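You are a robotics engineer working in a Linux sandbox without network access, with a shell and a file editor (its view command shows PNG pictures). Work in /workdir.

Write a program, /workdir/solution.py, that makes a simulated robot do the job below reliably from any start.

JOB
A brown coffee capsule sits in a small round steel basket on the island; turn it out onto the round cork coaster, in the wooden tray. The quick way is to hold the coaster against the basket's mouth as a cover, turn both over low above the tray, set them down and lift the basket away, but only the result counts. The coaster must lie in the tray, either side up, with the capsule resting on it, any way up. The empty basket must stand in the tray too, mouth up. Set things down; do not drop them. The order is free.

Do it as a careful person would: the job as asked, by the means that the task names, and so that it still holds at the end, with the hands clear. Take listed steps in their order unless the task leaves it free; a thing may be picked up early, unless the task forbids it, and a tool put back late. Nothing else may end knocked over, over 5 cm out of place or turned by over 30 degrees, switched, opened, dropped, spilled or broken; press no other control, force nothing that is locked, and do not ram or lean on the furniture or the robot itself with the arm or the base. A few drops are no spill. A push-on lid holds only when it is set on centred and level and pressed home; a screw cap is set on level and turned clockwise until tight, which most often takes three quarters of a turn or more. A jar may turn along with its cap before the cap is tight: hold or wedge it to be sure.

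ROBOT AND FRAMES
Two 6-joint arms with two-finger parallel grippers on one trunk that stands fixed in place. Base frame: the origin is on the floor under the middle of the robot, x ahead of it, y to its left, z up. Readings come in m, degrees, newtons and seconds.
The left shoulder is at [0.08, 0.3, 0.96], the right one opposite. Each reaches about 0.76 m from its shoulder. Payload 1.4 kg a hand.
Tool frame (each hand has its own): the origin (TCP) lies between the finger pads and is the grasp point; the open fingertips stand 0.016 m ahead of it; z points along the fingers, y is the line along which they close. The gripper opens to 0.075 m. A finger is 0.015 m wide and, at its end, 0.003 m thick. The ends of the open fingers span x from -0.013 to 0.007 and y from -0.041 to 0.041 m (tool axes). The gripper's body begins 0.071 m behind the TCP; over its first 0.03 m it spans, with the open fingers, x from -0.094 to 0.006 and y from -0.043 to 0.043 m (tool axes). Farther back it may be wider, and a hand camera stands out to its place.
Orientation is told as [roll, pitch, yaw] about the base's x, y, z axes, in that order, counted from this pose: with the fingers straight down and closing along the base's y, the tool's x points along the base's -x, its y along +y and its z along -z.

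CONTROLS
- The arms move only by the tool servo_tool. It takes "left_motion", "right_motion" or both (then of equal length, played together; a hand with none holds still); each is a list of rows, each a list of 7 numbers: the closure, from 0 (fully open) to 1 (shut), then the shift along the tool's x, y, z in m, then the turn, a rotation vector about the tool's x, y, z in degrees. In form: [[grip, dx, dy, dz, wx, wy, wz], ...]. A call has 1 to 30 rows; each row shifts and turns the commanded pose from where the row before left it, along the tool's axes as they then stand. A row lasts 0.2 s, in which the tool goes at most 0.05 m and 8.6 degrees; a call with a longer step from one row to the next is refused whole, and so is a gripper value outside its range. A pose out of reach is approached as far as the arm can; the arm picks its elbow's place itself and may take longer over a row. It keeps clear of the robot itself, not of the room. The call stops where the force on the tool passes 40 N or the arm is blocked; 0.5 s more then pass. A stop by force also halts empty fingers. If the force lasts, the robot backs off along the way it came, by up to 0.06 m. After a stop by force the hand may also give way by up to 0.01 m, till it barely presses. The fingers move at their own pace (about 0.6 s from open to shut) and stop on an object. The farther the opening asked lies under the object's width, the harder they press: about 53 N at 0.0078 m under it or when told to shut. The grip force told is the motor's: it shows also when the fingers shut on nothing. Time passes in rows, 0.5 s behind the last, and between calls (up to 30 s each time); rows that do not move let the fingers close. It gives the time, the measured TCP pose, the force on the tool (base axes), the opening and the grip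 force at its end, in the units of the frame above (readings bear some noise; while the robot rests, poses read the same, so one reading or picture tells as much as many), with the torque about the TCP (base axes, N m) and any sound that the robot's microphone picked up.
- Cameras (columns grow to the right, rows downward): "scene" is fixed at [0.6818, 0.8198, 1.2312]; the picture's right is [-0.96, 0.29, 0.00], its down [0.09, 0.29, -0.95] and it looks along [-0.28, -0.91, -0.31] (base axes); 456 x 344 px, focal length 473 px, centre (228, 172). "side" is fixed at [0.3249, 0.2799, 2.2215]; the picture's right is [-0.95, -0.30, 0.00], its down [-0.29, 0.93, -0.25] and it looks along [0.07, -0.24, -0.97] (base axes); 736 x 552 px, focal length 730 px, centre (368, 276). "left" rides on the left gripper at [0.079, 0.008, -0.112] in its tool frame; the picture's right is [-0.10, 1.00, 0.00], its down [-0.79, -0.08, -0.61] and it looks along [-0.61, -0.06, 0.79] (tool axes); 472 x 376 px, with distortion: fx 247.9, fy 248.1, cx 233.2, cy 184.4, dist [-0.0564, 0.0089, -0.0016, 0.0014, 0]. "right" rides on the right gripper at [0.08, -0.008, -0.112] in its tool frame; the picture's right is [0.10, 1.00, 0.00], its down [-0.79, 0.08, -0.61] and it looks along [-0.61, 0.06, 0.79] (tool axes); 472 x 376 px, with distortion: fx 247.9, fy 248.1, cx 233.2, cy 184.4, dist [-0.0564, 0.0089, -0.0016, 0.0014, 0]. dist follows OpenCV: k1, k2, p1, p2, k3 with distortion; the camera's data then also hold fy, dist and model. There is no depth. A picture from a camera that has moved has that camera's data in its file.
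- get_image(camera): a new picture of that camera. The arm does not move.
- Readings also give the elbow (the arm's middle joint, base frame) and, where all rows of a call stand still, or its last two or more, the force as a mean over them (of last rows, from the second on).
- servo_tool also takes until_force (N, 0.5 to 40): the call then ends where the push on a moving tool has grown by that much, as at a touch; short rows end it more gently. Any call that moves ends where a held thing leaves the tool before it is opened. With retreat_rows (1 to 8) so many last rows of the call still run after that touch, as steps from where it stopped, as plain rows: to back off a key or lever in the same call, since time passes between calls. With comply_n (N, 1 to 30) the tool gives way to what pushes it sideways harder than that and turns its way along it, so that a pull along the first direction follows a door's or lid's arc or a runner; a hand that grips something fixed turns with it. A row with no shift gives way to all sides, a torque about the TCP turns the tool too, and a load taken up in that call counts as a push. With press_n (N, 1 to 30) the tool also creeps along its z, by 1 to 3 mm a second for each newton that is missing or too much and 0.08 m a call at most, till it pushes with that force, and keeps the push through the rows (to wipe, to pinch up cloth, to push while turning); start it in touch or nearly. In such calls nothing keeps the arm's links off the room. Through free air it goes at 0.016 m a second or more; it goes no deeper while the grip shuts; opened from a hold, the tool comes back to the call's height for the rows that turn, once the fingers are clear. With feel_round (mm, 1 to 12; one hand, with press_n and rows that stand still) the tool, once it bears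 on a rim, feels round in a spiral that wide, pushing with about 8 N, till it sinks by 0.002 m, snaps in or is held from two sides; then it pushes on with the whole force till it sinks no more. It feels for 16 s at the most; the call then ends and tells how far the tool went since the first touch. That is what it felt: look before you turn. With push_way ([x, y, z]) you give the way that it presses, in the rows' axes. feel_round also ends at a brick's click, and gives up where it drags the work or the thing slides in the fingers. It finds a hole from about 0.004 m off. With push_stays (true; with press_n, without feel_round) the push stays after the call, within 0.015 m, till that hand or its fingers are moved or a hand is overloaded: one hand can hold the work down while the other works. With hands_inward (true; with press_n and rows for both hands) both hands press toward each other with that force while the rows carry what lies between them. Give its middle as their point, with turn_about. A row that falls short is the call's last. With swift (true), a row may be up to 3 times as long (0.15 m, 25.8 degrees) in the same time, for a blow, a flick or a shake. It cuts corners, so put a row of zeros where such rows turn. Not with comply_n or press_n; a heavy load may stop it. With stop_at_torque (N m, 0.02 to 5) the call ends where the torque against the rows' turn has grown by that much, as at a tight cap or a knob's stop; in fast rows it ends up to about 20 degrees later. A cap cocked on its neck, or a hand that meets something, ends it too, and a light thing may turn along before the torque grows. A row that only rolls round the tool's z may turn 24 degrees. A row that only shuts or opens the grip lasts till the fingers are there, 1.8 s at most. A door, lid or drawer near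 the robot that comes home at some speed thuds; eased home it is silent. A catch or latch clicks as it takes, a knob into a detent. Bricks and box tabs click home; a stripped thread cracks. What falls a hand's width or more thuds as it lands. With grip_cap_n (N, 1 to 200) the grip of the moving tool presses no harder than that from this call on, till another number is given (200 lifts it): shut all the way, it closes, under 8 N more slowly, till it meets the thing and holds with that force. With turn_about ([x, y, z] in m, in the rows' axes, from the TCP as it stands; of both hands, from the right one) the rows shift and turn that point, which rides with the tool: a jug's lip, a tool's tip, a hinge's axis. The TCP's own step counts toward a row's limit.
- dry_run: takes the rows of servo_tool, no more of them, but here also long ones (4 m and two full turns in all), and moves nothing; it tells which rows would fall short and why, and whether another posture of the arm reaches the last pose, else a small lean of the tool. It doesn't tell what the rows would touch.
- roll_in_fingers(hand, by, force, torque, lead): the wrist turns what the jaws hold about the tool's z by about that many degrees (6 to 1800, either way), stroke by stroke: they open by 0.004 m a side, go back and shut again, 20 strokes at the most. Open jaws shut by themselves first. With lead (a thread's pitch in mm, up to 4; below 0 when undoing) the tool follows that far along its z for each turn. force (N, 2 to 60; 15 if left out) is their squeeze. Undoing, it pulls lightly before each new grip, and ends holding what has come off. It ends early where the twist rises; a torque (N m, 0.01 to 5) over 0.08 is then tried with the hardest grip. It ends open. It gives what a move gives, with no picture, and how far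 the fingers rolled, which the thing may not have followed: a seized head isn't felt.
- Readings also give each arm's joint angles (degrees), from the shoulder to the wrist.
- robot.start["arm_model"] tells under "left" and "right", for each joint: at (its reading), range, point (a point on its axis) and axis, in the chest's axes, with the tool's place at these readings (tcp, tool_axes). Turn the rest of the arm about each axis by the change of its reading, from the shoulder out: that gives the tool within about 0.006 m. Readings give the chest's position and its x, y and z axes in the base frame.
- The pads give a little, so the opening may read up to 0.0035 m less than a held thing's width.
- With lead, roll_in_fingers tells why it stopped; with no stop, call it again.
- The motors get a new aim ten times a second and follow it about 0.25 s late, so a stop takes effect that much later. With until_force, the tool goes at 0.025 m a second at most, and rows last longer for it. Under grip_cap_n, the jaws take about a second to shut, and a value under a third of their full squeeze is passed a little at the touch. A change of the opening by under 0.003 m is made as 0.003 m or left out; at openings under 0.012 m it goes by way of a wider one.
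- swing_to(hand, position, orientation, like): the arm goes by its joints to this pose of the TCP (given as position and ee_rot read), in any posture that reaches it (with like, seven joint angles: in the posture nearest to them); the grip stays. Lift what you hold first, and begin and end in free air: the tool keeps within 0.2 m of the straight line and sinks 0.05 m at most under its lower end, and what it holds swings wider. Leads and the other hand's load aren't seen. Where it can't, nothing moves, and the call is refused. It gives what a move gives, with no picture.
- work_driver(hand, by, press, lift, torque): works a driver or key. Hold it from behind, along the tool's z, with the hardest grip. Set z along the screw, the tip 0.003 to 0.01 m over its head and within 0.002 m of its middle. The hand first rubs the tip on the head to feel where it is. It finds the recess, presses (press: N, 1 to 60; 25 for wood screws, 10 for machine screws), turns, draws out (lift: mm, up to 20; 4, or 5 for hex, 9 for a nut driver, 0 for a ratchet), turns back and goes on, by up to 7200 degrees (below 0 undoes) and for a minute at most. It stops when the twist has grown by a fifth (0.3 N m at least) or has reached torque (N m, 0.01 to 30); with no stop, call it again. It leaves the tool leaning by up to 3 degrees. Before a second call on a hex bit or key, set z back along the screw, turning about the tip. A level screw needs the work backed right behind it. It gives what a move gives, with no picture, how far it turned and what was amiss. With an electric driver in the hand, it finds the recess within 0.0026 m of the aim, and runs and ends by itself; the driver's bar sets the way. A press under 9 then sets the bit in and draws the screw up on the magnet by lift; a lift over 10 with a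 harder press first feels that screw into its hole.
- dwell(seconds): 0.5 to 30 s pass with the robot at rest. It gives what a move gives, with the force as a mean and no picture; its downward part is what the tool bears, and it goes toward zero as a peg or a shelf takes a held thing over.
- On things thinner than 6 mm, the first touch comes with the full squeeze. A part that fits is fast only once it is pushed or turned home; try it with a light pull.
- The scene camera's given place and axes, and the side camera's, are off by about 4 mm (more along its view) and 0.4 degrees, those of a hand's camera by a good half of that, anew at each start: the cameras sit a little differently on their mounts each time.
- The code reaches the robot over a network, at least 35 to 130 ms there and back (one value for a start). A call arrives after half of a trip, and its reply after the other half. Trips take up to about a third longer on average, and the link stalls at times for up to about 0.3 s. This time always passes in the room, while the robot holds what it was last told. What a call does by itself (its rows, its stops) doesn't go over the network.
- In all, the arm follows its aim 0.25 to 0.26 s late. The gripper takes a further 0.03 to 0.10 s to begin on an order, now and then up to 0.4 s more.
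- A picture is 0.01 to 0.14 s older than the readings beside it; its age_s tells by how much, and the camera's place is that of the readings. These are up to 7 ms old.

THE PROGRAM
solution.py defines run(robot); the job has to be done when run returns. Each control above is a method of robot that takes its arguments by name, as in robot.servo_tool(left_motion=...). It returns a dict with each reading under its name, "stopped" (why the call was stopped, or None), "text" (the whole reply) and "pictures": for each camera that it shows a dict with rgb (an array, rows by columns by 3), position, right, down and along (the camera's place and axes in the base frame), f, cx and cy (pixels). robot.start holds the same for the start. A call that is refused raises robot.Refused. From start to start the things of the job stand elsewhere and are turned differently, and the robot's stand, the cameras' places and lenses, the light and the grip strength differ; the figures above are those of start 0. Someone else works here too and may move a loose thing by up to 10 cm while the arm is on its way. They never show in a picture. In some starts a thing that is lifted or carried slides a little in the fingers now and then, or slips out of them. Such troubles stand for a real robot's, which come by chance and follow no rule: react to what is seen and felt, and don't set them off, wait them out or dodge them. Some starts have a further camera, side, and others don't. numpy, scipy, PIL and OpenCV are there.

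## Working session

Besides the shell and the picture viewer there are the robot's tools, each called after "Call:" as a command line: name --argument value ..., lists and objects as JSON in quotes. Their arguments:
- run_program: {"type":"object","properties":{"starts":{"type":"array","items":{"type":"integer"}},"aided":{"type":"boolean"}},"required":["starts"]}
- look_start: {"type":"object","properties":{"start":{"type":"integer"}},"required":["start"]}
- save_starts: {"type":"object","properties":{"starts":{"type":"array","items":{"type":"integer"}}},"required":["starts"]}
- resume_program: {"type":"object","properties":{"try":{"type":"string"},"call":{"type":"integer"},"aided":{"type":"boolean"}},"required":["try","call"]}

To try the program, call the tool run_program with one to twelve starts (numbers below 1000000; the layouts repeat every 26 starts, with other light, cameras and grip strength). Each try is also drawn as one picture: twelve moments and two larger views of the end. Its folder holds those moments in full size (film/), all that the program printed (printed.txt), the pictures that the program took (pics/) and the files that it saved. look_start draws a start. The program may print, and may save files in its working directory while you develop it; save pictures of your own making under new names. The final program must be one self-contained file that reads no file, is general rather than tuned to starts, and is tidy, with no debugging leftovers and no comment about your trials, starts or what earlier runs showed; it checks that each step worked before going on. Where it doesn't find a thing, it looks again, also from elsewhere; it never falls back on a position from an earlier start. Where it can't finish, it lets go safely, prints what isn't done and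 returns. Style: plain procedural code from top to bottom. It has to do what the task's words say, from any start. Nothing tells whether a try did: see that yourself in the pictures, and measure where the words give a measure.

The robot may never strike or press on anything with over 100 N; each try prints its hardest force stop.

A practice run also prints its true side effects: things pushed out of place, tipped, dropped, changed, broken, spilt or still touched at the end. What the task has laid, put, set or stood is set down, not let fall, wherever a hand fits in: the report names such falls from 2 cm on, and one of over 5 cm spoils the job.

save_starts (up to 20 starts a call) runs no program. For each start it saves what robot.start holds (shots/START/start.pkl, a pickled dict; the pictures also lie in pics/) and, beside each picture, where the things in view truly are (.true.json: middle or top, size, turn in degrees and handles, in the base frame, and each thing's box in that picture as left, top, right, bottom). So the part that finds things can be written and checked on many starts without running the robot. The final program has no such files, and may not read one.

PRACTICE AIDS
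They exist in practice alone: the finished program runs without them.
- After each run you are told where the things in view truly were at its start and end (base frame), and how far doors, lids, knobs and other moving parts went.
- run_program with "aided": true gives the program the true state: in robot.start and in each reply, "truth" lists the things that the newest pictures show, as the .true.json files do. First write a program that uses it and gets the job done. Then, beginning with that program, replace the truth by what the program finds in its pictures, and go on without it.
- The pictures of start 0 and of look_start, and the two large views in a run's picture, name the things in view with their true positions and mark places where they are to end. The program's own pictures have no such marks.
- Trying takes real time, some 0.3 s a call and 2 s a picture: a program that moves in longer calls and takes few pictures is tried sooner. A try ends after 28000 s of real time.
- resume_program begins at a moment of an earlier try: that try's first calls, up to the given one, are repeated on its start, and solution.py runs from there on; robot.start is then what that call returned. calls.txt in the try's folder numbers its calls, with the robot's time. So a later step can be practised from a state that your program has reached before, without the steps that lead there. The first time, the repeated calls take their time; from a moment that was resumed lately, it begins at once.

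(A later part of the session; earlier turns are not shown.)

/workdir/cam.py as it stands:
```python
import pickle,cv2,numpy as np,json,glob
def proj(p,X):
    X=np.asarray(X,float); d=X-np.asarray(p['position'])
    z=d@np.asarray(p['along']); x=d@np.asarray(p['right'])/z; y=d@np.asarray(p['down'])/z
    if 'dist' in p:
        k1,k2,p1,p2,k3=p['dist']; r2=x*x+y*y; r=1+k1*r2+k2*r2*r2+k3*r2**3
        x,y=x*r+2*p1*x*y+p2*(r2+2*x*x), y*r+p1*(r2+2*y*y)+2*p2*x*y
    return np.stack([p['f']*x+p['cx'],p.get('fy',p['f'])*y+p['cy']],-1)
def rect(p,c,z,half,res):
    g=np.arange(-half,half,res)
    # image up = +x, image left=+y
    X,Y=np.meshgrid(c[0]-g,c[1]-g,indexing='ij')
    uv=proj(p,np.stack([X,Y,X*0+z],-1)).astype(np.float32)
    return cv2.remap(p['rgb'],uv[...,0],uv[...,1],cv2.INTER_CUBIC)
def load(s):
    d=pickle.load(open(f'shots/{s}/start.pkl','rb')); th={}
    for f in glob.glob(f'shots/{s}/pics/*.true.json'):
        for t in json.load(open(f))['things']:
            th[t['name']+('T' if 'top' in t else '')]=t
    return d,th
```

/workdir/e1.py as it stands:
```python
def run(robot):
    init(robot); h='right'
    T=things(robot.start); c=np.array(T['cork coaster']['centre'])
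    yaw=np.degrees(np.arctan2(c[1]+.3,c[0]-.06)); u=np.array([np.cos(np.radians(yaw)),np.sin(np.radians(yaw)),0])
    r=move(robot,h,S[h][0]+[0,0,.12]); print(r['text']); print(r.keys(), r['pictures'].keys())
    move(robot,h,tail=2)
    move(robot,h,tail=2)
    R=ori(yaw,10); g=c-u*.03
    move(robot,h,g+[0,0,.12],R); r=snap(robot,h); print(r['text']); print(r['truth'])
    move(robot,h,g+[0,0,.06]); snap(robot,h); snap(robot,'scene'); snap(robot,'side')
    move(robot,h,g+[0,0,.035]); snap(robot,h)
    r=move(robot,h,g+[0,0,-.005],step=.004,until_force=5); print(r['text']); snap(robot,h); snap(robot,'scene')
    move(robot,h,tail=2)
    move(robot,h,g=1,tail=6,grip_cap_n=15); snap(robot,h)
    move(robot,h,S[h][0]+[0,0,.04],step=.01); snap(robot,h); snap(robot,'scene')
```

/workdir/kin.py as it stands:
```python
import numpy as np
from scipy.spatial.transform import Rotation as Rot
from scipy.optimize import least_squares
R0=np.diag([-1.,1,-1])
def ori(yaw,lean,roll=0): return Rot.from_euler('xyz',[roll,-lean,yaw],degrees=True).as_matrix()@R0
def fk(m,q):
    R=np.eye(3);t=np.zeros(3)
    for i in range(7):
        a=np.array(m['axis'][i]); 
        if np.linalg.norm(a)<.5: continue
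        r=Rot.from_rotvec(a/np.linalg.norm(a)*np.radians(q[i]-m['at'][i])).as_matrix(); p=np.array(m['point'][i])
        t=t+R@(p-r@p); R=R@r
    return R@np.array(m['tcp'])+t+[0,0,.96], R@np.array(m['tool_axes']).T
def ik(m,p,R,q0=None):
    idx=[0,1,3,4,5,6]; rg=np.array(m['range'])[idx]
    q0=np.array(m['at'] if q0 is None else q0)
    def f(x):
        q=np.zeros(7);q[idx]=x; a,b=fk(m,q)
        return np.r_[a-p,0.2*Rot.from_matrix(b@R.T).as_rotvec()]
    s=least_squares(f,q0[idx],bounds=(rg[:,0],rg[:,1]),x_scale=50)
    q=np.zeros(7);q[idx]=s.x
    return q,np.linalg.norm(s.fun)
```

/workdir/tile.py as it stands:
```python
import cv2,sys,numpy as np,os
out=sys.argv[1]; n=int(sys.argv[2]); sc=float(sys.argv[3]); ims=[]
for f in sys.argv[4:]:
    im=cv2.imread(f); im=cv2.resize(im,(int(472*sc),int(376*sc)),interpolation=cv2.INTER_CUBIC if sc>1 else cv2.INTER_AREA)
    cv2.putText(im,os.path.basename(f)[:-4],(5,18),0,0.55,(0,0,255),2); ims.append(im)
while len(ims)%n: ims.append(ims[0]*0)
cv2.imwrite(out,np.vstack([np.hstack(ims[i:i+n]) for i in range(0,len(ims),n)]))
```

```bash
cd /workdir; cat > z.py <<'E'
from cam import *
r=[]
for s,z in [(2,.875),(19,.875)]:
    d,th=load(s)
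    im=rect(d['pictures']['side'],(0.35,-0.1),z,.65,.0015)[...,::-1].copy()
    for x in np.arange(-.2,1,.1):
        v=int((0.35+.65-x)/.0015); cv2.line(im,(0,v),(30,v),(0,255,0),1); cv2.putText(im,'%.1f'%x,(32,v+4),0,.4,(0,255,0),1)
    for y in np.arange(-.7,.6,.1):
        v=int((-.1+.65-y)/.0015); cv2.line(im,(v,0),(v,30),(0,255,0),1); cv2.putText(im,'%.1f'%y,(v-10,42),0,.4,(0,255,0),1)
    r.append(im)
cv2.imwrite('v/z.png',np.hstack(r))
E
python3 z.py; cat > r.py <<'E'
from kin import *; from cam import *
d,th=load(0); m=d['arm_model']['left']
for p in [(.31,-.15),(.31,-.25),(.36,-.2),(.41,-.15),(.41,-.31)]:
  for lean in (90,75):
    for az in (-75,-60,-45,-30,-15):
      o=[]
      for spin in (90,-90):
        R=ori(az,lean)@Rot.from_euler('z',spin,degrees=True).as_matrix()
        q,e=ik(m,np.array([*p,.878]),R,[60,40,0,90,-30,90,0])
        o.append('%s %.3f'%(q.round(0),e))
      print(p,lean,az,*o)
E
python3 r.py
```

```text
(0.31, -0.15) 90 -75 [ 61.  48.   0. 133. -88.  76. -90.] 0.010 [ 48.  53.   0. 125. -88.  63.  90.] 0.000
(0.31, -0.15) 90 -60 [ 69.  49.   0. 130. -88.  99. -90.] 0.007 [ 54.  49.   0. 131. -88.  84.  90.] 0.008
(0.31, -0.15) 90 -45 [ 74.  53.   0. 124. -87. 119. -90.] 0.000 [ 62.  48.   0. 133. -88. 107.  91.] 0.010
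(0.31, -0.15) 90 -30 [ 78.  56.   0. 114. -80. 138. -90.] 0.000 [ 69.  49.   0. 130. -88. 129.  91.] 0.006
(0.31, -0.15) 90 -15 [ 80.  60.   0. 102. -72. 155. -90.] 0.000 [ 75.  53.   0. 124. -87. 150.  90.] 0.000
(0.31, -0.15) 75 -75 [ 62.  36.   0. 134. -65.  77. -94.] 0.000 [ 48.  39.   0. 126. -59.  64.  83.] 0.000
(0.31, -0.15) 75 -60 [ 68.  37.   0. 131. -64.  98. -88.] 0.000 [ 54.  37.   0. 132. -64.  84.  89.] 0.000
(0.31, -0.15) 75 -45 [ 74.  40.   0. 125. -58. 118. -82.] 0.000 [ 61.  36.   0. 134. -65. 106.  94.] 0.000
(0.31, -0.15) 75 -30 [ 78.  43.   0. 115. -46. 136. -74.] 0.000 [ 68.  37.   0. 131. -59. 127. 101.] 0.000
(0.31, -0.15) 75 -15 [ 80.  48.   0. 100. -26. 151. -62.] 0.000 [ 74.  38.   0. 124. -44. 146. 113.] 0.000
(0.31, -0.25) 90 -75 [ 68.  57.   0. 109. -76.  83. -90.] 0.000 [ 57.  60.   0. 103. -72.  72.  90.] 0.000
(0.31, -0.25) 90 -60 [ 73.  59.   0. 105. -74. 103. -90.] 0.000 [ 62.  58.   0. 108. -76.  92.  90.] 0.000
(0.31, -0.25) 90 -45 [ 78.  62.   0.  96. -68. 123. -90.] 0.000 [ 68.  58.   0. 109. -76. 113.  90.] 0.000
(0.31, -0.25) 90 -30 [ 81.  68.   0.  83. -60. 141. -90.] 0.000 [ 73.  59.   0. 104. -73. 133.  90.] 0.000
(0.31, -0.25) 90 -15 [ 82.  76.   0.  64. -49. 157. -90.] 0.000 [ 78.  62.   0.  96. -68. 153.  90.] 0.000
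(0.31, -0.25) 75 -75 [ 68.  47.   0. 109. -51.  83. -92.] 0.000 [ 57.  50.   0. 103. -47.  72.  85.] 0.000
(0.31, -0.25) 75 -60 [ 73.  49.   0. 105. -48. 103. -87.] 0.000 [ 62.  47.   0. 108. -51.  92.  90.] 0.000
(0.31, -0.25) 75 -45 [ 77.  52.   0.  96. -41. 121. -81.] 0.000 [ 68.  47.   0. 109. -50. 112.  96.] 0.000
(0.31, -0.25) 75 -30 [ 80.  58.   0.  82. -28. 138. -73.] 0.000 [ 73.  48.   0. 105. -43. 131. 104.] 0.000
(0.31, -0.25) 75 -15 [ 81.  67.   0.  59.  -3. 152. -59.] 0.000 [ 77.  51.   0.  94. -26. 149. 116.] 0.000
(0.36, -0.2) 90 -75 [ 59.  55.   0. 115. -80.  74. -90.] 0.000 [ 48.  59.   0. 105. -74.  63.  90.] 0.000
(0.36, -0.2) 90 -60 [ 65.  56.   0. 113. -79.  95. -90.] 0.000 [ 53.  56.   0. 112. -79.  83.  90.] 0.000
(0.36, -0.2) 90 -45 [ 70.  58.   0. 107. -75. 115. -90.] 0.000 [ 59.  55.   0. 115. -80. 104.  90.] 0.000
(0.36, -0.2) 90 -30 [ 74.  62.   0.  96. -68. 134. -90.] 0.000 [ 65.  56.   0. 113. -79. 125.  90.] 0.000
(0.36, -0.2) 90 -15 [ 76.  68.   0.  81. -59. 151. -90.] 0.000 [ 70.  58.   0. 106. -75. 145.  90.] 0.000
(0.36, -0.2) 75 -75 [ 59.  44.   0. 116. -54.  74. -94.] 0.000 [ 48.  48.   0. 106. -47.  64.  82.] 0.000
(0.36, -0.2) 75 -60 [ 65.  45.   0. 113. -53.  94. -89.] 0.000 [ 53.  45.   0. 113. -53.  83.  88.] 0.000
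(0.36, -0.2) 75 -45 [ 70.  48.   0. 107. -48. 114. -83.] 0.000 [ 59.  44.   0. 116. -54. 103.  94.] 0.000
(0.36, -0.2) 75 -30 [ 73.  52.   0.  96. -38. 131. -76.] 0.000 [ 64.  44.   0. 113. -50. 123. 100.] 0.000
(0.36, -0.2) 75 -15 [ 75.  58.   0.  80. -20. 147. -66.] 0.000 [ 69.  46.   0. 106. -38. 142. 110.] 0.000
(0.41, -0.15) 90 -75 [ 49.  55.   0. 118. -82.  64. -90.] 0.000 [ 39.  59.   0. 105. -74.  54.  90.] 0.000
(0.41, -0.15) 90 -60 [ 55.  54.   0. 118. -83.  85. -90.] 0.000 [ 43.  56.   0. 113. -79.  73.  90.] 0.000
(0.41, -0.15) 90 -45 [ 61.  56.   0. 114. -80. 106. -90.] 0.000 [ 49.  55.   0. 118. -83.  94.  90.] 0.000
(0.41, -0.15) 90 -30 [ 66.  59.   0. 105. -74. 126. -90.] 0.000 [ 55.  54.   0. 118. -83. 115.  90.] 0.000
(0.41, -0.15) 90 -15 [ 68.  63.   0.  93. -66. 143. -90.] 0.000 [ 61.  56.   0. 114. -79. 136.  90.] 0.000
(0.41, -0.15) 75 -75 [ 49.  43.   0. 119. -54.  65. -97.] 0.000 [ 39.  48.   0. 105. -45.  55.  79.] 0.000
(0.41, -0.15) 75 -60 [ 55.  43.   0. 119. -56.  85. -91.] 0.000 [ 43.  45.   0. 114. -53.  74.  86.] 0.000
(0.41, -0.15) 75 -45 [ 61.  45.   0. 114. -53. 105. -86.] 0.000 [ 49.  43.   0. 119. -56.  94.  91.] 0.000
(0.41, -0.15) 75 -30 [ 65.  48.   0. 106. -45. 124. -80.] 0.000 [ 55.  43.   0. 119. -55. 114.  97.] 0.000
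(0.41, -0.15) 75 -15 [ 68.  53.   0.  92. -32. 140. -71.] 0.000 [ 61.  44.   0. 114. -47. 134. 105.] 0.000
(0.41, -0.31) 90 -75 [ 60.  71.   0.  75. -56.  75. -90.] 0.000 [ 51.  77.   0.  61. -48.  66.  90.] 0.000
(0.41, -0.31) 90 -60 [ 65.  72.   0.  71. -54.  95. -90.] 0.000 [ 56.  72.   0.  72. -54.  86.  90.] 0.000
(0.41, -0.31) 90 -45 [ 69.  77.   0.  60. -48. 114. -90.] 0.000 [ 60.  71.   0.  75. -56. 105.  90.] 0.000
(0.41, -0.31) 90 -30 [ 72.  89.   0.  36. -34. 132. -90.] 0.000 [ 65.  72.   0.  71. -54. 125.  90.] 0.000
(0.41, -0.31) 90 -15 [ 73.  98.   0.  14. -20. 144. -88.] 0.024 [ 69.  77.   0.  60. -47. 144.  90.] 0.000
(0.41, -0.31) 75 -75 [ 60.  63.   0.  74. -32.  76. -94.] 0.000 [ 52.  70.   0.  60. -23.  67.  84.] 0.000
(0.41, -0.31) 75 -60 [ 65.  65.   0.  71. -30.  95. -89.] 0.000 [ 56.  65.   0.  71. -31.  86.  89.] 0.000
(0.41, -0.31) 75 -45 [ 69.  70.   0.  60. -23. 113. -84.] 0.000 [ 60.  63.   0.  74. -32. 105.  94.] 0.000
(0.41, -0.31) 75 -30 [ 72.  82.   0.  33.  -5. 130. -77.] 0.000 [ 65.  64.   0.  71. -27. 123. 100.] 0.000
(0.41, -0.31) 75 -15 [ 73.  92.   0.  14.   6. 141. -72.] 0.026 [ 69.  69.   0.  58. -13. 141. 109.] 0.000
```

View /workdir/v/z.png

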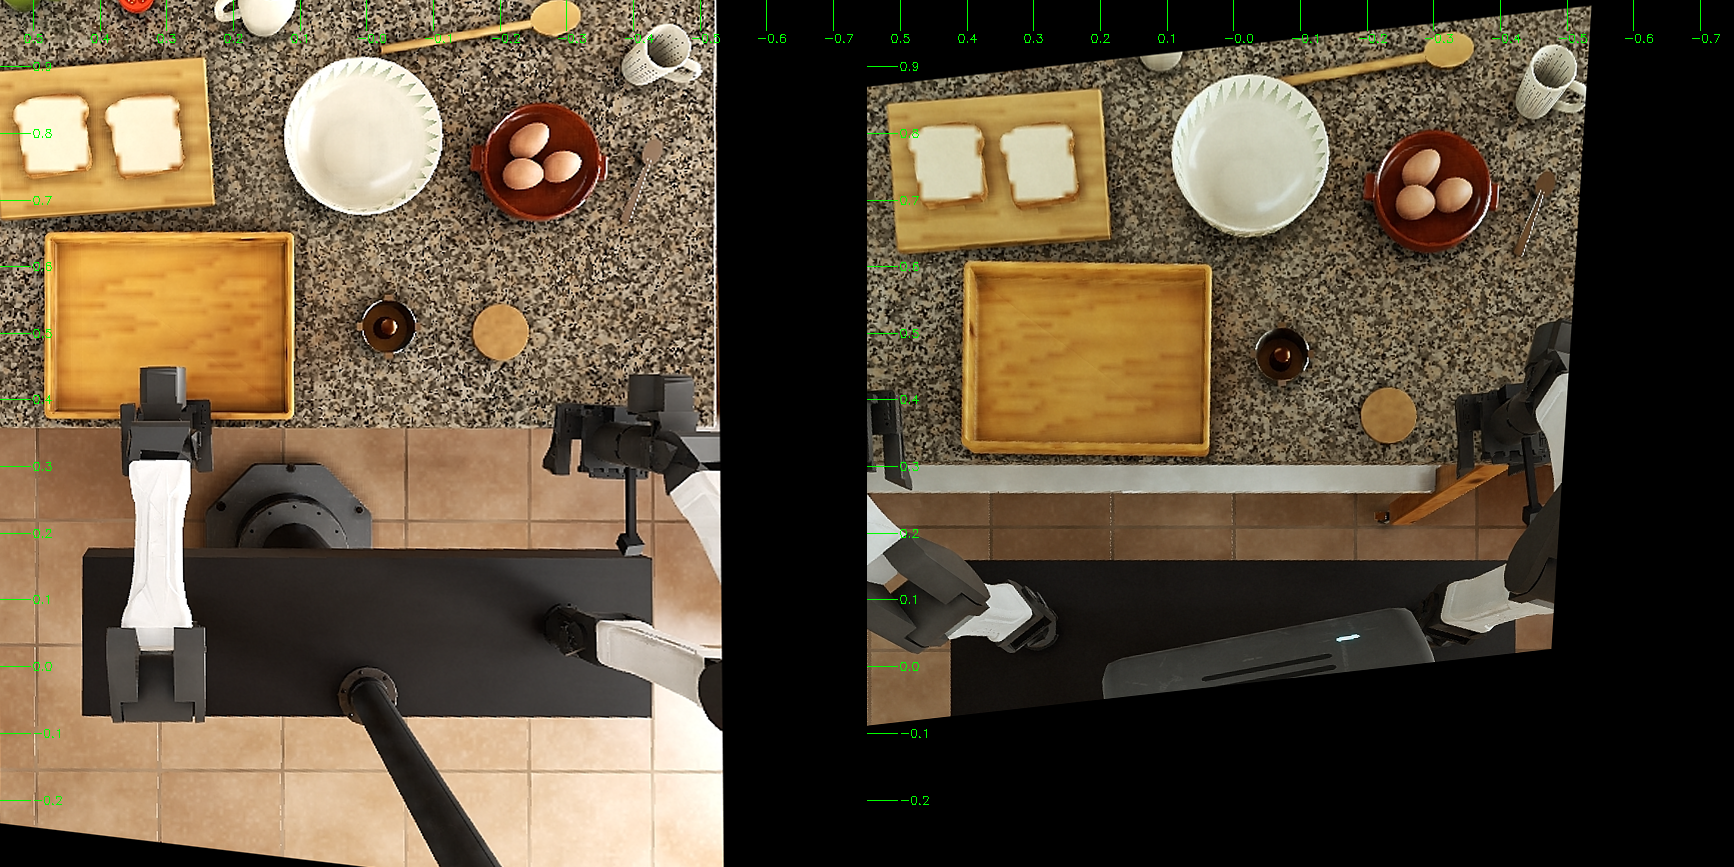

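```bash
cd /workdir; cat > base.py <<'E'
import numpy as np, cv2, pickle
from scipy.spatial.transform import Rotation as Rot
np.set_printoptions(precision=4,suppress=True,linewidth=160)
R0=np.diag([-1.,1,-1])
S={}
UP=np.array([0,0,1.])
def ori(yaw,lean,spin=0): return Rot.from_euler('ZYX',[yaw,-lean,0],degrees=True).as_matrix()@R0@Rot.from_euler('z',spin,degrees=True).as_matrix()
def hd(a): return np.array([np.cos(np.radians(a)),np.sin(np.radians(a)),0])
def pose(r,h): return np.array(r[h+'_position']), Rot.from_euler('xyz',r[h+'_ee_rot'],degrees=True).as_matrix()@R0
def init(robot):
    S['r']=robot.start; S['log']=[]
    for h in('left','right'):
        S[h]=pose(robot.start,h); S['g'+h]=0.
def show(tag,h):
    r=S['r']; p,R=pose(r,h); cp,cR=S[h]
    print(f"{tag:7s} t={r['time_s']:.1f} p={p} err={((p-cp)*1000).round(1)} re={Rot.from_matrix(R@cR.T).as_rotvec(degrees=True).round(1)} F={r[h+'_contact_force']} w={r[h+'_width']} gf={r[h+'_gripper_force']} q={np.round(r[h+'_joint angles']).astype(int)} {(r['stopped'] or '')[:110]}")
def mkrows(h,p,R,step,turn):
    p0,Ra=S[h]
    w=Rot.from_matrix(Ra.T@R).as_rotvec(degrees=True)
    n=int(max(1,np.ceil(np.linalg.norm(p-p0)/step),np.ceil(np.linalg.norm(w)/turn)))
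    rows=[];Rc=Ra
    for i in range(n):
        rows.append([S['g'+h],*map(float,Rc.T@(p-p0)/n),*map(float,w/n)]); Rc=Rc@Rot.from_rotvec(w/n,degrees=True).as_matrix()
    return rows
def move(robot,h,p=None,R=None,g=None,step=.03,turn=7,tail=0,tag='move',**kw):
    p0,Ra=S[h]; p=p0 if p is None else np.array(p,float); R=Ra if R is None else R
    if g is not None: S['g'+h]=g
    rows=mkrows(h,p,R,step,turn)+[[S['g'+h],0,0,0,0,0,0]]*tail
    for i in range(0,len(rows),30):
        S['r']=robot.servo_tool(**{h+'_motion':rows[i:i+30]},**kw)
        if S['r']['stopped']: break
    S[h]=(p,R)
    if S['r']['stopped'] and np.linalg.norm(p-p0)>0:
        u=(p-p0)/np.linalg.norm(p-p0); S[h]=(p0+u*((pose(S['r'],h)[0]-p0)@u),R)
    show(tag,h)
    return S['r']
def settle(robot,h,p,tol=.0015,n=3):
    for i in range(n):
        e=p-pose(S['r'],h)[0]
        if np.linalg.norm(e)<tol: break
        move(robot,h,S[h][0]+e,tag='settle')
def snap(robot,c,tag=''):
    r=robot.get_image(camera=c); S['log'].append((tag,c,r)); pickle.dump(S['log'],open('log.pkl','wb'))
    S.setdefault('T',{}).update(things(r)); return r
def things(r): return {t['name']+('T' if 'top' in t else ''):t for t in r.get('truth',[])}
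def tell(n): t=S['T'][n]; print('   ',n,t['centre'],'yaw',t['yaw'],'tilt',t['tilt'],t['foot_top_z']); return np.array(t['centre'])
E
cat > e3.py <<'E'
def run(robot):
    init(robot); S['T']=things(robot.start); h='right'
    c=tell('cork coaster'); edge=tell('moka basket')[0]-.155
    move(robot,h,S[h][0]+[0,0,.1])
    goal=np.array([edge+.012,-.2,c[2]])
    # drag by the top
    az=np.degrees(np.arctan2(c[1]+.3,c[0]-.06))
    move(robot,h,c+[0.01,0,.09],ori(az,15),g=.6); snap(robot,h)
    move(robot,h,c+[0.01,0,.035])
    move(robot,h,c+[0.01,0,0],step=.004,until_force=4); snap(robot,h)
    d=goal-c
    move(robot,h,S[h][0]+d*.5,step=.005,press_n=3,push_way=list(S[h][1].T@-UP)); snap(robot,h); c2=tell('cork coaster')
    move(robot,h,S[h][0]+UP*.04); snap(robot,h); c=tell('cork coaster')
    # pull by the rim
    d=goal-c; u=d/np.linalg.norm(d); az=np.degrees(np.arctan2(-u[1],-u[0]))
    move(robot,h,c-u*.055+UP*.04,ori(az,15),g=.4); snap(robot,h)
    move(robot,h,c-u*.055,step=.004,until_force=4); snap(robot,h)
    for i in range(4):
        c=tell('cork coaster'); left=(goal-c)@u
        if left<.002: break
        move(robot,h,S[h][0]+u*left,step=.005,tail=1); snap(robot,h)
    move(robot,h,S[h][0]-u*.01+UP*.06); snap(robot,h); c=tell('cork coaster')
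    move(robot,h,[.3,-.45,1.05],ori(-20,10),g=0)
    h='left'
    move(robot,h,[S[h][0][0],S[h][0][1],1.05])
    move(robot,h,[edge+.03,-.05,1.05],ori(-30,45,-45)); snap(robot,h)
    move(robot,h,c+[-.05,.02,.1],ori(-30,65,-90)); snap(robot,h)
    for az in (-15,-30,-45):
      for al in (10,15,20,25,30):
        R=ori(az,90-al,-90)
        r=robot.dry_run(left_motion=mkrows(h,c-hd(az)*.06+UP*0,R,.05,8.5)); print(az,al,r['text'][:300].replace('\n',' | '))
E
cat base.py e3.py > solution.py
```

```text
(no output)
```

Call:
run_program --starts '[13]' --aided true

```text
start 13: the program ran to its end; ended at 54 s after 46 calls; force stops 0; side effects: none; picture: runs/006_start13/film.png
truly, at the start (base frame, m): cork coaster middle [0.505, -0.284, 0.878], turned -115.0 degrees; wooden tray top [0.46, 0.2, 0.884], turned -90.0 degrees; coffee capsule middle [0.46, -0.12, 0.892], turned -90.0 degrees; moka basket middle [0.46, -0.12, 0.888], turned -90.0 degrees; wooden tray middle [0.46, 0.2, 0.895], turned -90.0 degrees; egg middle [0.683, -0.317, 0.9], turned 167.0 degrees; egg middle [0.695, -0.373, 0.9], turned 157.0 degrees; earthenware dish middle [0.7, -0.34, 0.891], turned 85.0 degrees; teaspoon middle [0.68, -0.5, 0.877], turned -21.0 degrees; egg middle [0.732, -0.325, 0.901], turned -50.0 degrees
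truly, at the end (base frame, m): cork coaster middle [0.448, -0.26, 0.878], turned -115.0 degrees; wooden tray top [0.46, 0.2, 0.884], turned -90.0 degrees; coffee capsule middle [0.46, -0.12, 0.892], turned -90.0 degrees; moka basket middle [0.46, -0.12, 0.888], turned -90.0 degrees; egg middle [0.683, -0.317, 0.9], turned 167.0 degrees; earthenware dish middle [0.7, -0.34, 0.891], turned 85.0 degrees; egg middle [0.695, -0.373, 0.9], turned 157.0 degrees; teaspoon middle [0.68, -0.5, 0.877], turned -21.0 degrees; egg middle [0.732, -0.325, 0.901], turned -50.0 degrees; wide mixing bowl middle [0.72, -0.07, 0.913], turned -90.0 degrees
 row 2 (right hand): the force on the tool changed by as much as was asked; the commanded pose now l
    cork coaster [0.495, -0.28, 0.878] yaw -115.0 tilt 0 [0.875, 0.882]
move    t=24.1 p=[ 0.3665 -0.2214  0.9036] err=[-0.7  1.1  0.9] re=[0.1 0.8 0.4] F=[4.8, 0.4, 0.3] w=0.0446 gf=0.1 q=[ 14   9   0 111  48  99  37] 
    cork coaster [0.448, -0.26, 0.878] yaw -115.0 tilt 0 [0.875, 0.882]
move    t=30.7 p=[ 0.2371 -0.1607  0.9063] err=[1.4 2.8 3.6] re=[0.3 0.3 0.3] F=[2.8, 0.8, 0.5] w=0.0446 gf=0.0 q=[ 38 -10   0 130  53 103  61] 
    cork coaster [0.448, -0.26, 0.878] yaw -115.0 tilt 0 [0.875, 0.882]
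move    t=37.3 p=[ 0.1026 -0.1049  0.9059] err=[-1.7 -0.5  3.2] re=[0.2 0.7 0.2] F=[0.7, -2.6, -1.3] w=0.0446 gf=0.1 q=[ 77 -13   0 132  64 104 102] 
    cork coaster [0.448, -0.26, 0.878] yaw -115.0 tilt 0 [0.875, 0.882]
move    t=40.5 p=[ 0.0518 -0.0802  0.9061] err=[ 78.9 -34.8   3.4] re=[ 0.1 -0.2  0.3] F=[0.4, -1.7, -1.2] w=0.0446 gf=0.0 q=[ 92  -7   0 127  67 104 117] 
move    t=41.3 p=[ 0.0518 -0.0802  0.9062] err=[ 69.8 -30.7 -56.5] re=[ 0.1 -0.2  0.3] F=[1.6, -3.6, -0.7] w=0.0446 gf=0.1 q=[ 92  -7   0 127  67 104 117] 
    cork coaster [0.448, -0.26, 0.878] yaw -115.0 tilt 0 [0.875, 0.882]
move    t=45.6 p=[ 0.3671 -0.4791  0.9931] err=[ 67.1 -29.1 -56.9] re=[-0.8 -0.2 -0.2] F=[-6.0, 4.5, -3.1] w=0.0746 gf=0.0 q=[-30  18   0  79  72  89  -9] 
move    t=46.3 p=[0.2363 0.4629 1.0343] err=[ -0.1  -0.1 -15.7] re=[-0.   0.1  0. ] F=[-0.7, -1.1, -1.3] w=0.0749 gf=0.0 q=[-36   1   0  91  88  90 -36] 
move    t=50.5 p=[ 0.3346 -0.0465  1.0314] err=[ -0.4   3.5 -18.6] re=[ 0.6  0.5 -0.2] F=[-2.8, 6.5, -3.6] w=0.0749 gf=0.1 q=[ 53   5   0  98  35 106  61] 
move    t=52.7 p=[ 0.3975 -0.2373  0.9638] err=[ -0.5   2.7 -14.2] re=[ 0.7  0.4 -0.3] F=[-5.4, 8.2, -0.5] w=0.0749 gf=0.0 q=[ 62  38   0  87  -6 118 104] 
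-15 10 every row is in reach
-15 15 every row is in reach
-15 20 every row is in reach
-15 25 every row is in reach
-15 30 left hand would fall short: row 3 (row 3: joint 6 at its end (1 is at the shoulder); short by 0.012 m and 3.0 degrees; no clear posture reaches the last pose from here; it does with the tool turned by [-4.0, -14.0, 0.0] degrees about the base axes)
-30 10 every row is in reach
-30 15 every row is in reach
-30 20 every row is in reach
-30 25 every row is in reach
-30 30 every row is in reach
-45 10 every row is in reach
-45 15 every row is in reach
-45 20 every row is in reach
-45 25 every row is in reach
-45 30 every row is in reach
```

```bash
cd /workdir; d=$(ls -d runs/* | tail -1); cut -c1-330 $d/printed.txt;  python3 tile.py v/t.png 4 .9 $(ls $d/pics/*_{right,left}.png | grep -v 000_)
```

```text
    cork coaster [0.505, -0.284, 0.878] yaw -115.0 tilt 0 [0.875, 0.882]
    moka basket [0.46, -0.12, 0.888] yaw -90.0 tilt 0 [0.875, 0.902]
move    t=1.4 p=[ 0.2913 -0.3772  0.9799] err=[-2.4  1.1 -4.8] re=[0.2 0.9 0.1] F=[-1.2, 0.7, -2.2] w=0.0749 gf=0.0 q=[-15   3   0 101  76  90 -16] 
move    t=3.8 p=[ 0.5142 -0.2857  0.9714] err=[-0.8 -1.7  3.4] re=[ 0.  -0.7  0.1] F=[-3.5, -0.4, -1.0] w=0.0307 gf=0.1 q=[ 2 38  0 54 72 90  0] 
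move    t=4.8 p=[ 0.5143 -0.2846  0.9079] err=[-0.7 -0.6 -5.1] re=[0.1 0.8 0.2] F=[5.6, -0.4, 0.9] w=0.0307 gf=0.0 q=[ 2 39  0 68 59 90  0] 
move    t=6.2 p=[ 0.515  -0.2852  0.902 ] err=[ 0.  -1.2  0. ] re=[0.1 0.6 0.2] F=[-0.3, -0.5, 0.2] w=0.0307 gf=0.0 q=[ 2 39  0 69 57 90  0] stopped in row 4 (right hand): the force on the tool changed by as much as was asked; the commanded pose now l
move    t=11.0 p=[ 0.4421 -0.2467  0.8957] err=[21.1 -4.7 -6.3] re=[-1.  -4.7 -0.1] F=[8.2, -1.3, 3.7] w=0.0307 gf=0.9 q=[  9  19   0 102  40  93   6] 
    cork coaster [0.495, -0.28, 0.878] yaw -115.0 tilt 0 [0.875, 0.882]
move    t=12.0 p=[ 0.4181 -0.2443  0.9188] err=[ -2.9  -2.3 -23.2] re=[-0.9  0.8  0.2] F=[0.8, -0.4, -2.3] w=0.0307 gf=0.1 q=[ 9 18  0 98 51 93  6] 
    cork coaster [0.495, -0.28, 0.878] yaw -115.0 tilt 0 [0.875, 0.882]
move    t=13.6 p=[ 0.5439 -0.2992  0.9037] err=[ -1.3   3.3 -14.3] re=[ 0.4 -0.7  0.5] F=[-8.0, -0.2, -1.9] w=0.0446 gf=0.2 q=[ 0 46  0 56 63 96 23] 
move    t=14.7 p=[ 0.543  -0.3     0.9027] err=[-2.2  2.5  0. ] re=[ 0.1 -0.3  0.4] F=[-10.1, 0.0, -2.5] w=0.0446 gf=0.0 q=[ 0 47  0 56 64 96 23] stopped in row 2 (right hand): the force on the tool changed by as much as was asked; the commanded pose now l
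    cork coaster [0.495, -0.28, 0.878] yaw -115.0 tilt 0 [0.875, 0.882]
move    t=24.1 p=[ 0.3665 -0.2214  0.9036] err=[-0.7  1.1  0.9] re=[0.1 0.8 0.4] F=[4.8, 0.4, 0.3] w=0.0446 gf=0.1 q=[ 14   9   0 111  48  99  37] 
    cork coaster [0.448, -0.26, 0.878] yaw -115.0 tilt 0 [0.875, 0.882]
move    t=30.7 p=[ 0.2371 -0.1607  0.9063] err=[1.4 2.8 3.6] re=[0.3 0.3 0.3] F=[2.8, 0.8, 0.5] w=0.0446 gf=0.0 q=[ 38 -10   0 130  53 103  61] 
    cork coaster [0.448, -0.26, 0.878] yaw -115.0 tilt 0 [0.875, 0.882]
move    t=37.3 p=[ 0.1026 -0.1049  0.9059] err=[-1.7 -0.5  3.2] re=[0.2 0.7 0.2] F=[0.7, -2.6, -1.3] w=0.0446 gf=0.1 q=[ 77 -13   0 132  64 104 102] 
    cork coaster [0.448, -0.26, 0.878] yaw -115.0 tilt 0 [0.875, 0.882]
move    t=40.5 p=[ 0.0518 -0.0802  0.9061] err=[ 78.9 -34.8   3.4] re=[ 0.1 -0.2  0.3] F=[0.4, -1.7, -1.2] w=0.0446 gf=0.0 q=[ 92  -7   0 127  67 104 117] 
move    t=41.3 p=[ 0.0518 -0.0802  0.9062] err=[ 69.8 -30.7 -56.5] re=[ 0.1 -0.2  0.3] F=[1.6, -3.6, -0.7] w=0.0446 gf=0.1 q=[ 92  -7   0 127  67 104 117] 
    cork coaster [0.448, -0.26, 0.878] yaw -115.0 tilt 0 [0.875, 0.882]
move    t=45.6 p=[ 0.3671 -0.4791  0.9931] err=[ 67.1 -29.1 -56.9] re=[-0.8 -0.2 -0.2] F=[-6.0, 4.5, -3.1] w=0.0746 gf=0.0 q=[-30  18   0  79  72  89  -9] 
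move    t=46.3 p=[0.2363 0.4629 1.0343] err=[ -0.1  -0.1 -15.7] re=[-0.   0.1  0. ] F=[-0.7, -1.1, -1.3] w=0.0749 gf=0.0 q=[-36   1   0  91  88  90 -36] 
move    t=50.5 p=[ 0.3346 -0.0465  1.0314] err=[ -0.4   3.5 -18.6] re=[ 0.6  0.5 -0.2] F=[-2.8, 6.5, -3.6] w=0.0749 gf=0.1 q=[ 53   5   0  98  35 106  61] 
move    t=52.7 p=[ 0.3975 -0.2373  0.9638] err=[ -0.5   2.7 -14.2] re=[ 0.7  0.4 -0.3] F=[-5.4, 8.2, -0.5] w=0.0749 gf=0.0 q=[ 62  38   0  87  -6 118 104] 
-15 10 every row is in reach
-15 15 every row is in reach
-15 20 every row is in reach
-15 25 every row is in reach
-15 30 left hand would fall short: row 3 (row 3: joint 6 at its end (1 is at the shoulder); short by 0.012 m and 3.0 degrees; no clear posture reaches the last pose from here; it does with the tool turned by [-4.0, -14.0, 0.0] degrees about the base axes)
-30 10 every row is in reach
-30 15 every row is in reach
-30 20 every row is in reach
-30 25 every row is in reach
-30 30 every row is in reach
-45 10 every row is in reach
-45 15 every row is in reach
-45 20 every row is in reach
-45 25 every row is in reach
-45 30 every row is in reach
```

```bash
cd /workdir; cat >> base.py <<'E'
def touch(robot,h,zmin,step=.004):
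    for i in range(12):
        z0=pose(S['r'],h)[0][2]
        if z0<zmin: return None
        move(robot,h,S[h][0]-UP*step,step=.003,tag='touch')
        z1=pose(S['r'],h)[0][2]
        if z0-z1<.0008 and z1-S[h][0][2]>.006: return z1
E
cat > e3.py <<'E'
def run(robot):
    init(robot); S['T']=things(robot.start); h='right'
    c=tell('cork coaster'); edge=tell('moka basket')[0]-.155
    move(robot,h,S[h][0]+[0,0,.1])
    goal=np.array([edge+.013,-.22,c[2]])
    d=goal-c; u=d/np.linalg.norm(d); az=np.degrees(np.arctan2(-u[1],-u[0]))
    move(robot,h,c+UP*.1,ori(az,20),g=.35); snap(robot,h)
    move(robot,h,c-u*.055+UP*.05); snap(robot,h)
    move(robot,h,c-u*.055+UP*.02,step=.01); 
    z=touch(robot,h,.88); snap(robot,h)
    S0=S[h][0].copy(); S0[2]=z-.003; move(robot,h,S0)
    for i in range(8):
        c=tell('cork coaster'); left=(goal-c)@u
        if left<.002: break
        move(robot,h,S[h][0]+u*min(left,.05),step=.006,tail=1); snap(robot,h)
    move(robot,h,S[h][0]-u*.015);move(robot,h,S[h][0]+UP*.06); snap(robot,h); c=tell('cork coaster')
    move(robot,h,[.3,-.5,1.0],ori(-20,10),g=0)
    h='left'
    move(robot,h,[S[h][0][0],S[h][0][1],1.02],ori(0,20))
    move(robot,h,[edge+.03,-.05,1.02],ori(-30,45,-45)); snap(robot,h)
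    az,al=-30,25; R=ori(az,90-al,-90); f=hd(az)
    move(robot,h,c-f*.07+UP*.08,R,g=.5); snap(robot,h)
    for az in (-20,-30,-45):
      for al in (10,15,20,25,30):
        r=robot.dry_run(left_motion=mkrows(h,c-hd(az)*.07+UP*0,ori(az,90-al,-90),.05,8.5)); print(az,al,r['text'][:200].replace('\n',' | '))
E
cat base.py e3.py > solution.py
```

```text
(no output)
```

Call:
run_program --starts '[13]' --aided true

```text
start 13: the program ran to its end; ended at 35 s after 45 calls; force stops 0; side effects: none; picture: runs/007_start13/film.png
truly, at the start (base frame, m): cork coaster middle [0.505, -0.284, 0.878], turned -115.0 degrees; wooden tray top [0.46, 0.2, 0.884], turned -90.0 degrees; coffee capsule middle [0.46, -0.12, 0.892], turned -90.0 degrees; moka basket middle [0.46, -0.12, 0.888], turned -90.0 degrees; wooden tray middle [0.46, 0.2, 0.895], turned -90.0 degrees; egg middle [0.683, -0.317, 0.9], turned 167.0 degrees; egg middle [0.695, -0.373, 0.9], turned 157.0 degrees; earthenware dish middle [0.7, -0.34, 0.891], turned 85.0 degrees; teaspoon middle [0.68, -0.5, 0.877], turned -21.0 degrees; egg middle [0.732, -0.325, 0.901], turned -50.0 degrees
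truly, at the end (base frame, m): cork coaster middle [0.318, -0.221, 0.878], turned -119.0 degrees; wooden tray top [0.46, 0.2, 0.884], turned -90.0 degrees; coffee capsule middle [0.46, -0.12, 0.892], turned -90.0 degrees; moka basket middle [0.46, -0.12, 0.888], turned -90.0 degrees; teaspoon middle [0.68, -0.5, 0.877], turned -21.0 degrees; egg middle [0.695, -0.373, 0.9], turned 157.0 degrees; egg middle [0.683, -0.317, 0.9], turned 167.0 degrees; earthenware dish middle [0.7, -0.34, 0.891], turned 85.0 degrees; wooden tray middle [0.46, 0.2, 0.895], turned -90.0 degrees
.2] F=[4.9, 0.5, 1.9] w=0.0488 gf=0.1 q=[ 13   5   0 118  37 101  30] 
    cork coaster [0.343, -0.229, 0.878] yaw -118.0 tilt 0 [0.875, 0.882]
move    t=22.1 p=[ 0.354  -0.2287  0.897 ] err=[11.3 -0.3  4. ] re=[-0.1 -2.  -0.2] F=[3.8, -0.2, 1.1] w=0.0488 gf=0.1 q=[ 16   1   0 123  38 102  33] 
    cork coaster [0.318, -0.221, 0.878] yaw -119.0 tilt 0 [0.875, 0.882]
move    t=22.9 p=[ 0.3552 -0.2317  0.8962] err=[-1.7  1.6  3.2] re=[ 0.2 -0.4  0.1] F=[-5.4, 0.3, 1.2] w=0.0488 gf=0.0 q=[ 15   2   0 122  39 101  32] 
move    t=24.1 p=[ 0.3558 -0.2323  0.9493] err=[-1.1  1.  -3.7] re=[-0.1  0.8 -0. ] F=[-0.3, 0.1, -2.1] w=0.0488 gf=0.1 q=[ 14   0   0 111  53 101  32] 
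    cork coaster [0.318, -0.221, 0.878] yaw -119.0 tilt 0 [0.875, 0.882]
move    t=26.7 p=[ 0.2975 -0.4999  0.9988] err=[-2.5  0.1 -1.2] re=[-0.5 -0.2 -0.2] F=[-5.1, 4.8, -4.1] w=0.0749 gf=0.1 q=[-39   8   0  90  71  87 -19] 
move    t=27.9 p=[0.2371 0.4629 1.021 ] err=[ 0.7 -0.1  1. ] re=[0.1 0.6 0.2] F=[3.6, 1.5, 2.9] w=0.0749 gf=0.1 q=[-45 -12   0 105  73  77 -43] 
move    t=32.0 p=[ 0.3333 -0.0465  1.0181] err=[-1.7  3.5 -1.9] re=[ 0.7  0.7 -0.3] F=[-3.4, 5.0, -2.7] w=0.0749 gf=0.2 q=[ 53   5   0 101  33 105  61] 
move    t=34.3 p=[ 0.256  -0.1819  0.958 ] err=[-1.4  4.1  0. ] re=[ 0.3  0.5 -0.2] F=[0.2, 6.6, -0.1] w=0.038 gf=0.1 q=[ 76  19   0 118 -12 131 114] 
-20 10 left hand would fall short: row 3 (row 3: the arm would meet the robot's body; short by 0.003 m and 1.0 degrees; no clear posture reaches the last pose from here; it does with the tool turned by [-2.0
-20 15 every row is in reach
-20 20 left hand would fall short: row 2 (row 2: joint 6 at its end (1 is at the shoulder); short by 0.031 m and 5.0 degrees; no clear posture reaches the last pose from here; it does with the tool turned by
-20 25 left hand would fall short: row 1, 2 (row 1: joint 6 at its end (1 is at the shoulder); short by 0.009 m and 2.0 degrees; no clear posture reaches the last pose from here; it does with the tool turned
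-20 30 left hand would fall short: row 1, 2 (row 1: joint 6 at its end (1 is at the shoulder); short by 0.017 m and 3.0 degrees; no clear posture reaches the last pose from here; it does with the tool turned
-30 10 every row is in reach
-30 15 every row is in reach
-30 20 every row is in reach
-30 25 every row is in reach
-30 30 every row is in reach
-45 10 every row is in reach
-45 15 every row is in reach
-45 20 every row is in reach
-45 25 every row is in reach
-45 30 every row is in reach
```

```bash
cd /workdir; d=$(ls -d runs/* | tail -1); head -34 $d/printed.txt | cut -c1-200 ; tail -1 $d/calls.txt;  python3 tile.py v/t.png 4 .9 $(ls $d/pics/*_{right,left}.png | grep -v 000_)
```

```text
    cork coaster [0.505, -0.284, 0.878] yaw -115.0 tilt 0 [0.875, 0.882]
    moka basket [0.46, -0.12, 0.888] yaw -90.0 tilt 0 [0.875, 0.902]
move    t=1.4 p=[ 0.2917 -0.3772  0.9801] err=[-2.   1.1 -4.6] re=[0.2 0.8 0.1] F=[1.3, 0.1, -1.9] w=0.0749 gf=0.0 q=[-15   3   0 101  76  90 -16] 
move    t=3.5 p=[ 0.5029 -0.2852  0.9808] err=[-2.1 -1.2  2.8] re=[ 0.1 -0.3  0.1] F=[-9.0, -0.8, -3.5] w=0.0488 gf=0.1 q=[ 3 30  0 66 65 97 20] 
move    t=4.8 p=[ 0.5556 -0.3003  0.9308] err=[-1.4  1.5  2.8] re=[-0.2 -0.3 -0.2] F=[-11.6, 0.1, -4.0] w=0.0488 gf=0.0 q=[ 1 44  0 54 62 97 19] 
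move    t=6.2 p=[ 0.5576 -0.3009  0.9021] err=[0.6 0.9 4.1] re=[-0.3 -0.2 -0.2] F=[5.3, 0.7, 2.3] w=0.0488 gf=0.1 q=[ 1 45  0 60 56 97 18] 
touch   t=7.1 p=[ 0.5568 -0.3009  0.8973] err=[-0.2  0.9  3.3] re=[-0.3 -0.  -0.2] F=[2.0, -0.5, 1.0] w=0.0488 gf=0.0 q=[ 1 45  0 61 55 97 18] 
touch   t=8.1 p=[ 0.5569 -0.3011  0.8962] err=[-0.1  0.7  6.2] re=[-0.3 -0.2 -0.2] F=[5.9, 0.9, 4.2] w=0.0488 gf=0.0 q=[ 1 45  0 62 55 97 18] 
touch   t=9.0 p=[ 0.557  -0.3007  0.896 ] err=[-0.   1.1 10. ] re=[-0.3 -0.2 -0.2] F=[5.0, -0.3, 4.7] w=0.0488 gf=0.1 q=[ 1 45  0 62 55 97 18] 
move    t=9.8 p=[ 0.5567 -0.301   0.8963] err=[-0.3  0.8  3.3] re=[-0.3 -0.2 -0.2] F=[-2.0, 1.7, 0.6] w=0.0488 gf=0.1 q=[ 1 45  0 62 55 97 18] 
    cork coaster [0.505, -0.284, 0.878] yaw -115.0 tilt 0 [0.875, 0.882]
move    t=12.4 p=[ 0.5213 -0.2888  0.8971] err=[11.6 -3.2  4.1] re=[-0.4 -2.4 -0.3] F=[5.7, -0.8, 2.7] w=0.0488 gf=0.1 q=[ 2 33  0 80 45 98 20] 
    cork coaster [0.486, -0.277, 0.878] yaw -117.0 tilt 0 [0.875, 0.882]
move    t=15.1 p=[ 0.4725 -0.2723  0.8967] err=[10.1 -2.9  3.7] re=[-0.6 -1.9 -0.2] F=[4.5, -0.4, 1.6] w=0.0488 gf=0.1 q=[ 5 23  0 96 41 99 23] 
    cork coaster [0.437, -0.262, 0.878] yaw -117.0 tilt 0 [0.875, 0.882]
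move    t=17.7 p=[ 0.4257 -0.2555  0.8967] err=[10.6 -2.3  3.7] re=[-0.5 -1.8 -0.3] F=[4.0, 0.1, 3.3] w=0.0488 gf=0.0 q=[  8  14   0 108  38 100  26] 
    cork coaster [0.39, -0.246, 0.878] yaw -118.0 tilt 0 [0.875, 0.882]
move    t=20.3 p=[ 0.3791 -0.2378  0.8968] err=[11.3 -0.8  3.8] re=[-0.3 -2.  -0.2] F=[4.9, 0.5, 1.9] w=0.0488 gf=0.1 q=[ 13   5   0 118  37 101  30] 
    cork coaster [0.343, -0.229, 0.878] yaw -118.0 tilt 0 [0.875, 0.882]
move    t=22.1 p=[ 0.354  -0.2287  0.897 ] err=[11.3 -0.3  4. ] re=[-0.1 -2.  -0.2] F=[3.8, -0.2, 1.1] w=0.0488 gf=0.1 q=[ 16   1   0 123  38 102  33] 
    cork coaster [0.318, -0.221, 0.878] yaw -119.0 tilt 0 [0.875, 0.882]
move    t=22.9 p=[ 0.3552 -0.2317  0.8962] err=[-1.7  1.6  3.2] re=[ 0.2 -0.4  0.1] F=[-5.4, 0.3, 1.2] w=0.0488 gf=0.0 q=[ 15   2   0 122  39 101  32] 
move    t=24.1 p=[ 0.3558 -0.2323  0.9493] err=[-1.1  1.  -3.7] re=[-0.1  0.8 -0. ] F=[-0.3, 0.1, -2.1] w=0.0488 gf=0.1 q=[ 14   0   0 111  53 101  32] 
    cork coaster [0.318, -0.221, 0.878] yaw -119.0 tilt 0 [0.875, 0.882]
move    t=26.7 p=[ 0.2975 -0.4999  0.9988] err=[-2.5  0.1 -1.2] re=[-0.5 -0.2 -0.2] F=[-5.1, 4.8, -4.1] w=0.0749 gf=0.1 q=[-39   8   0  90  71  87 -19] 
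move    t=27.9 p=[0.2371 0.4629 1.021 ] err=[ 0.7 -0.1  1. ] re=[0.1 0.6 0.2] F=[3.6, 1.5, 2.9] w=0.0749 gf=0.1 q=[-45 -12   0 105  73  77 -43] 
move    t=32.0 p=[ 0.3333 -0.0465  1.0181] err=[-1.7  3.5 -1.9] re=[ 0.7  0.7 -0.3] F=[-3.4, 5.0, -2.7] w=0.0749 gf=0.2 q=[ 53   5   0 101  33 105  61] 
move    t=34.3 p=[ 0.256  -0.1819  0.958 ] err=[-1.4  4.1  0. ] re=[ 0.3  0.5 -0.2] F=[0.2, 6.6, -0.1] w=0.038 gf=0.1 q=[ 76  19   0 118 -12 131 114] 
-20 10 left hand would fall short: row 3 (row 3: the arm would meet the robot's body; short by 0.003 m and 1.0 degrees; no clear posture reaches the last pose from here; it does with the tool turned b
-20 15 every row is in reach
-20 20 left hand would fall short: row 2 (row 2: joint 6 at its end (1 is at the shoulder); short by 0.031 m and 5.0 degrees; no clear posture reaches the last pose from here; it does with the tool tu
-20 25 left hand would fall short: row 1, 2 (row 1: joint 6 at its end (1 is at the shoulder); short by 0.009 m and 2.0 degrees; no clear posture reaches the last pose from here; it does with the tool
-20 30 left hand would fall short: row 1, 2 (row 1: joint 6 at its end (1 is at the shoulder); short by 0.017 m and 3.0 degrees; no clear posture reaches the last pose from here; it does with the tool
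-30 10 every row is in reach
45 35.1 s dry_run
```

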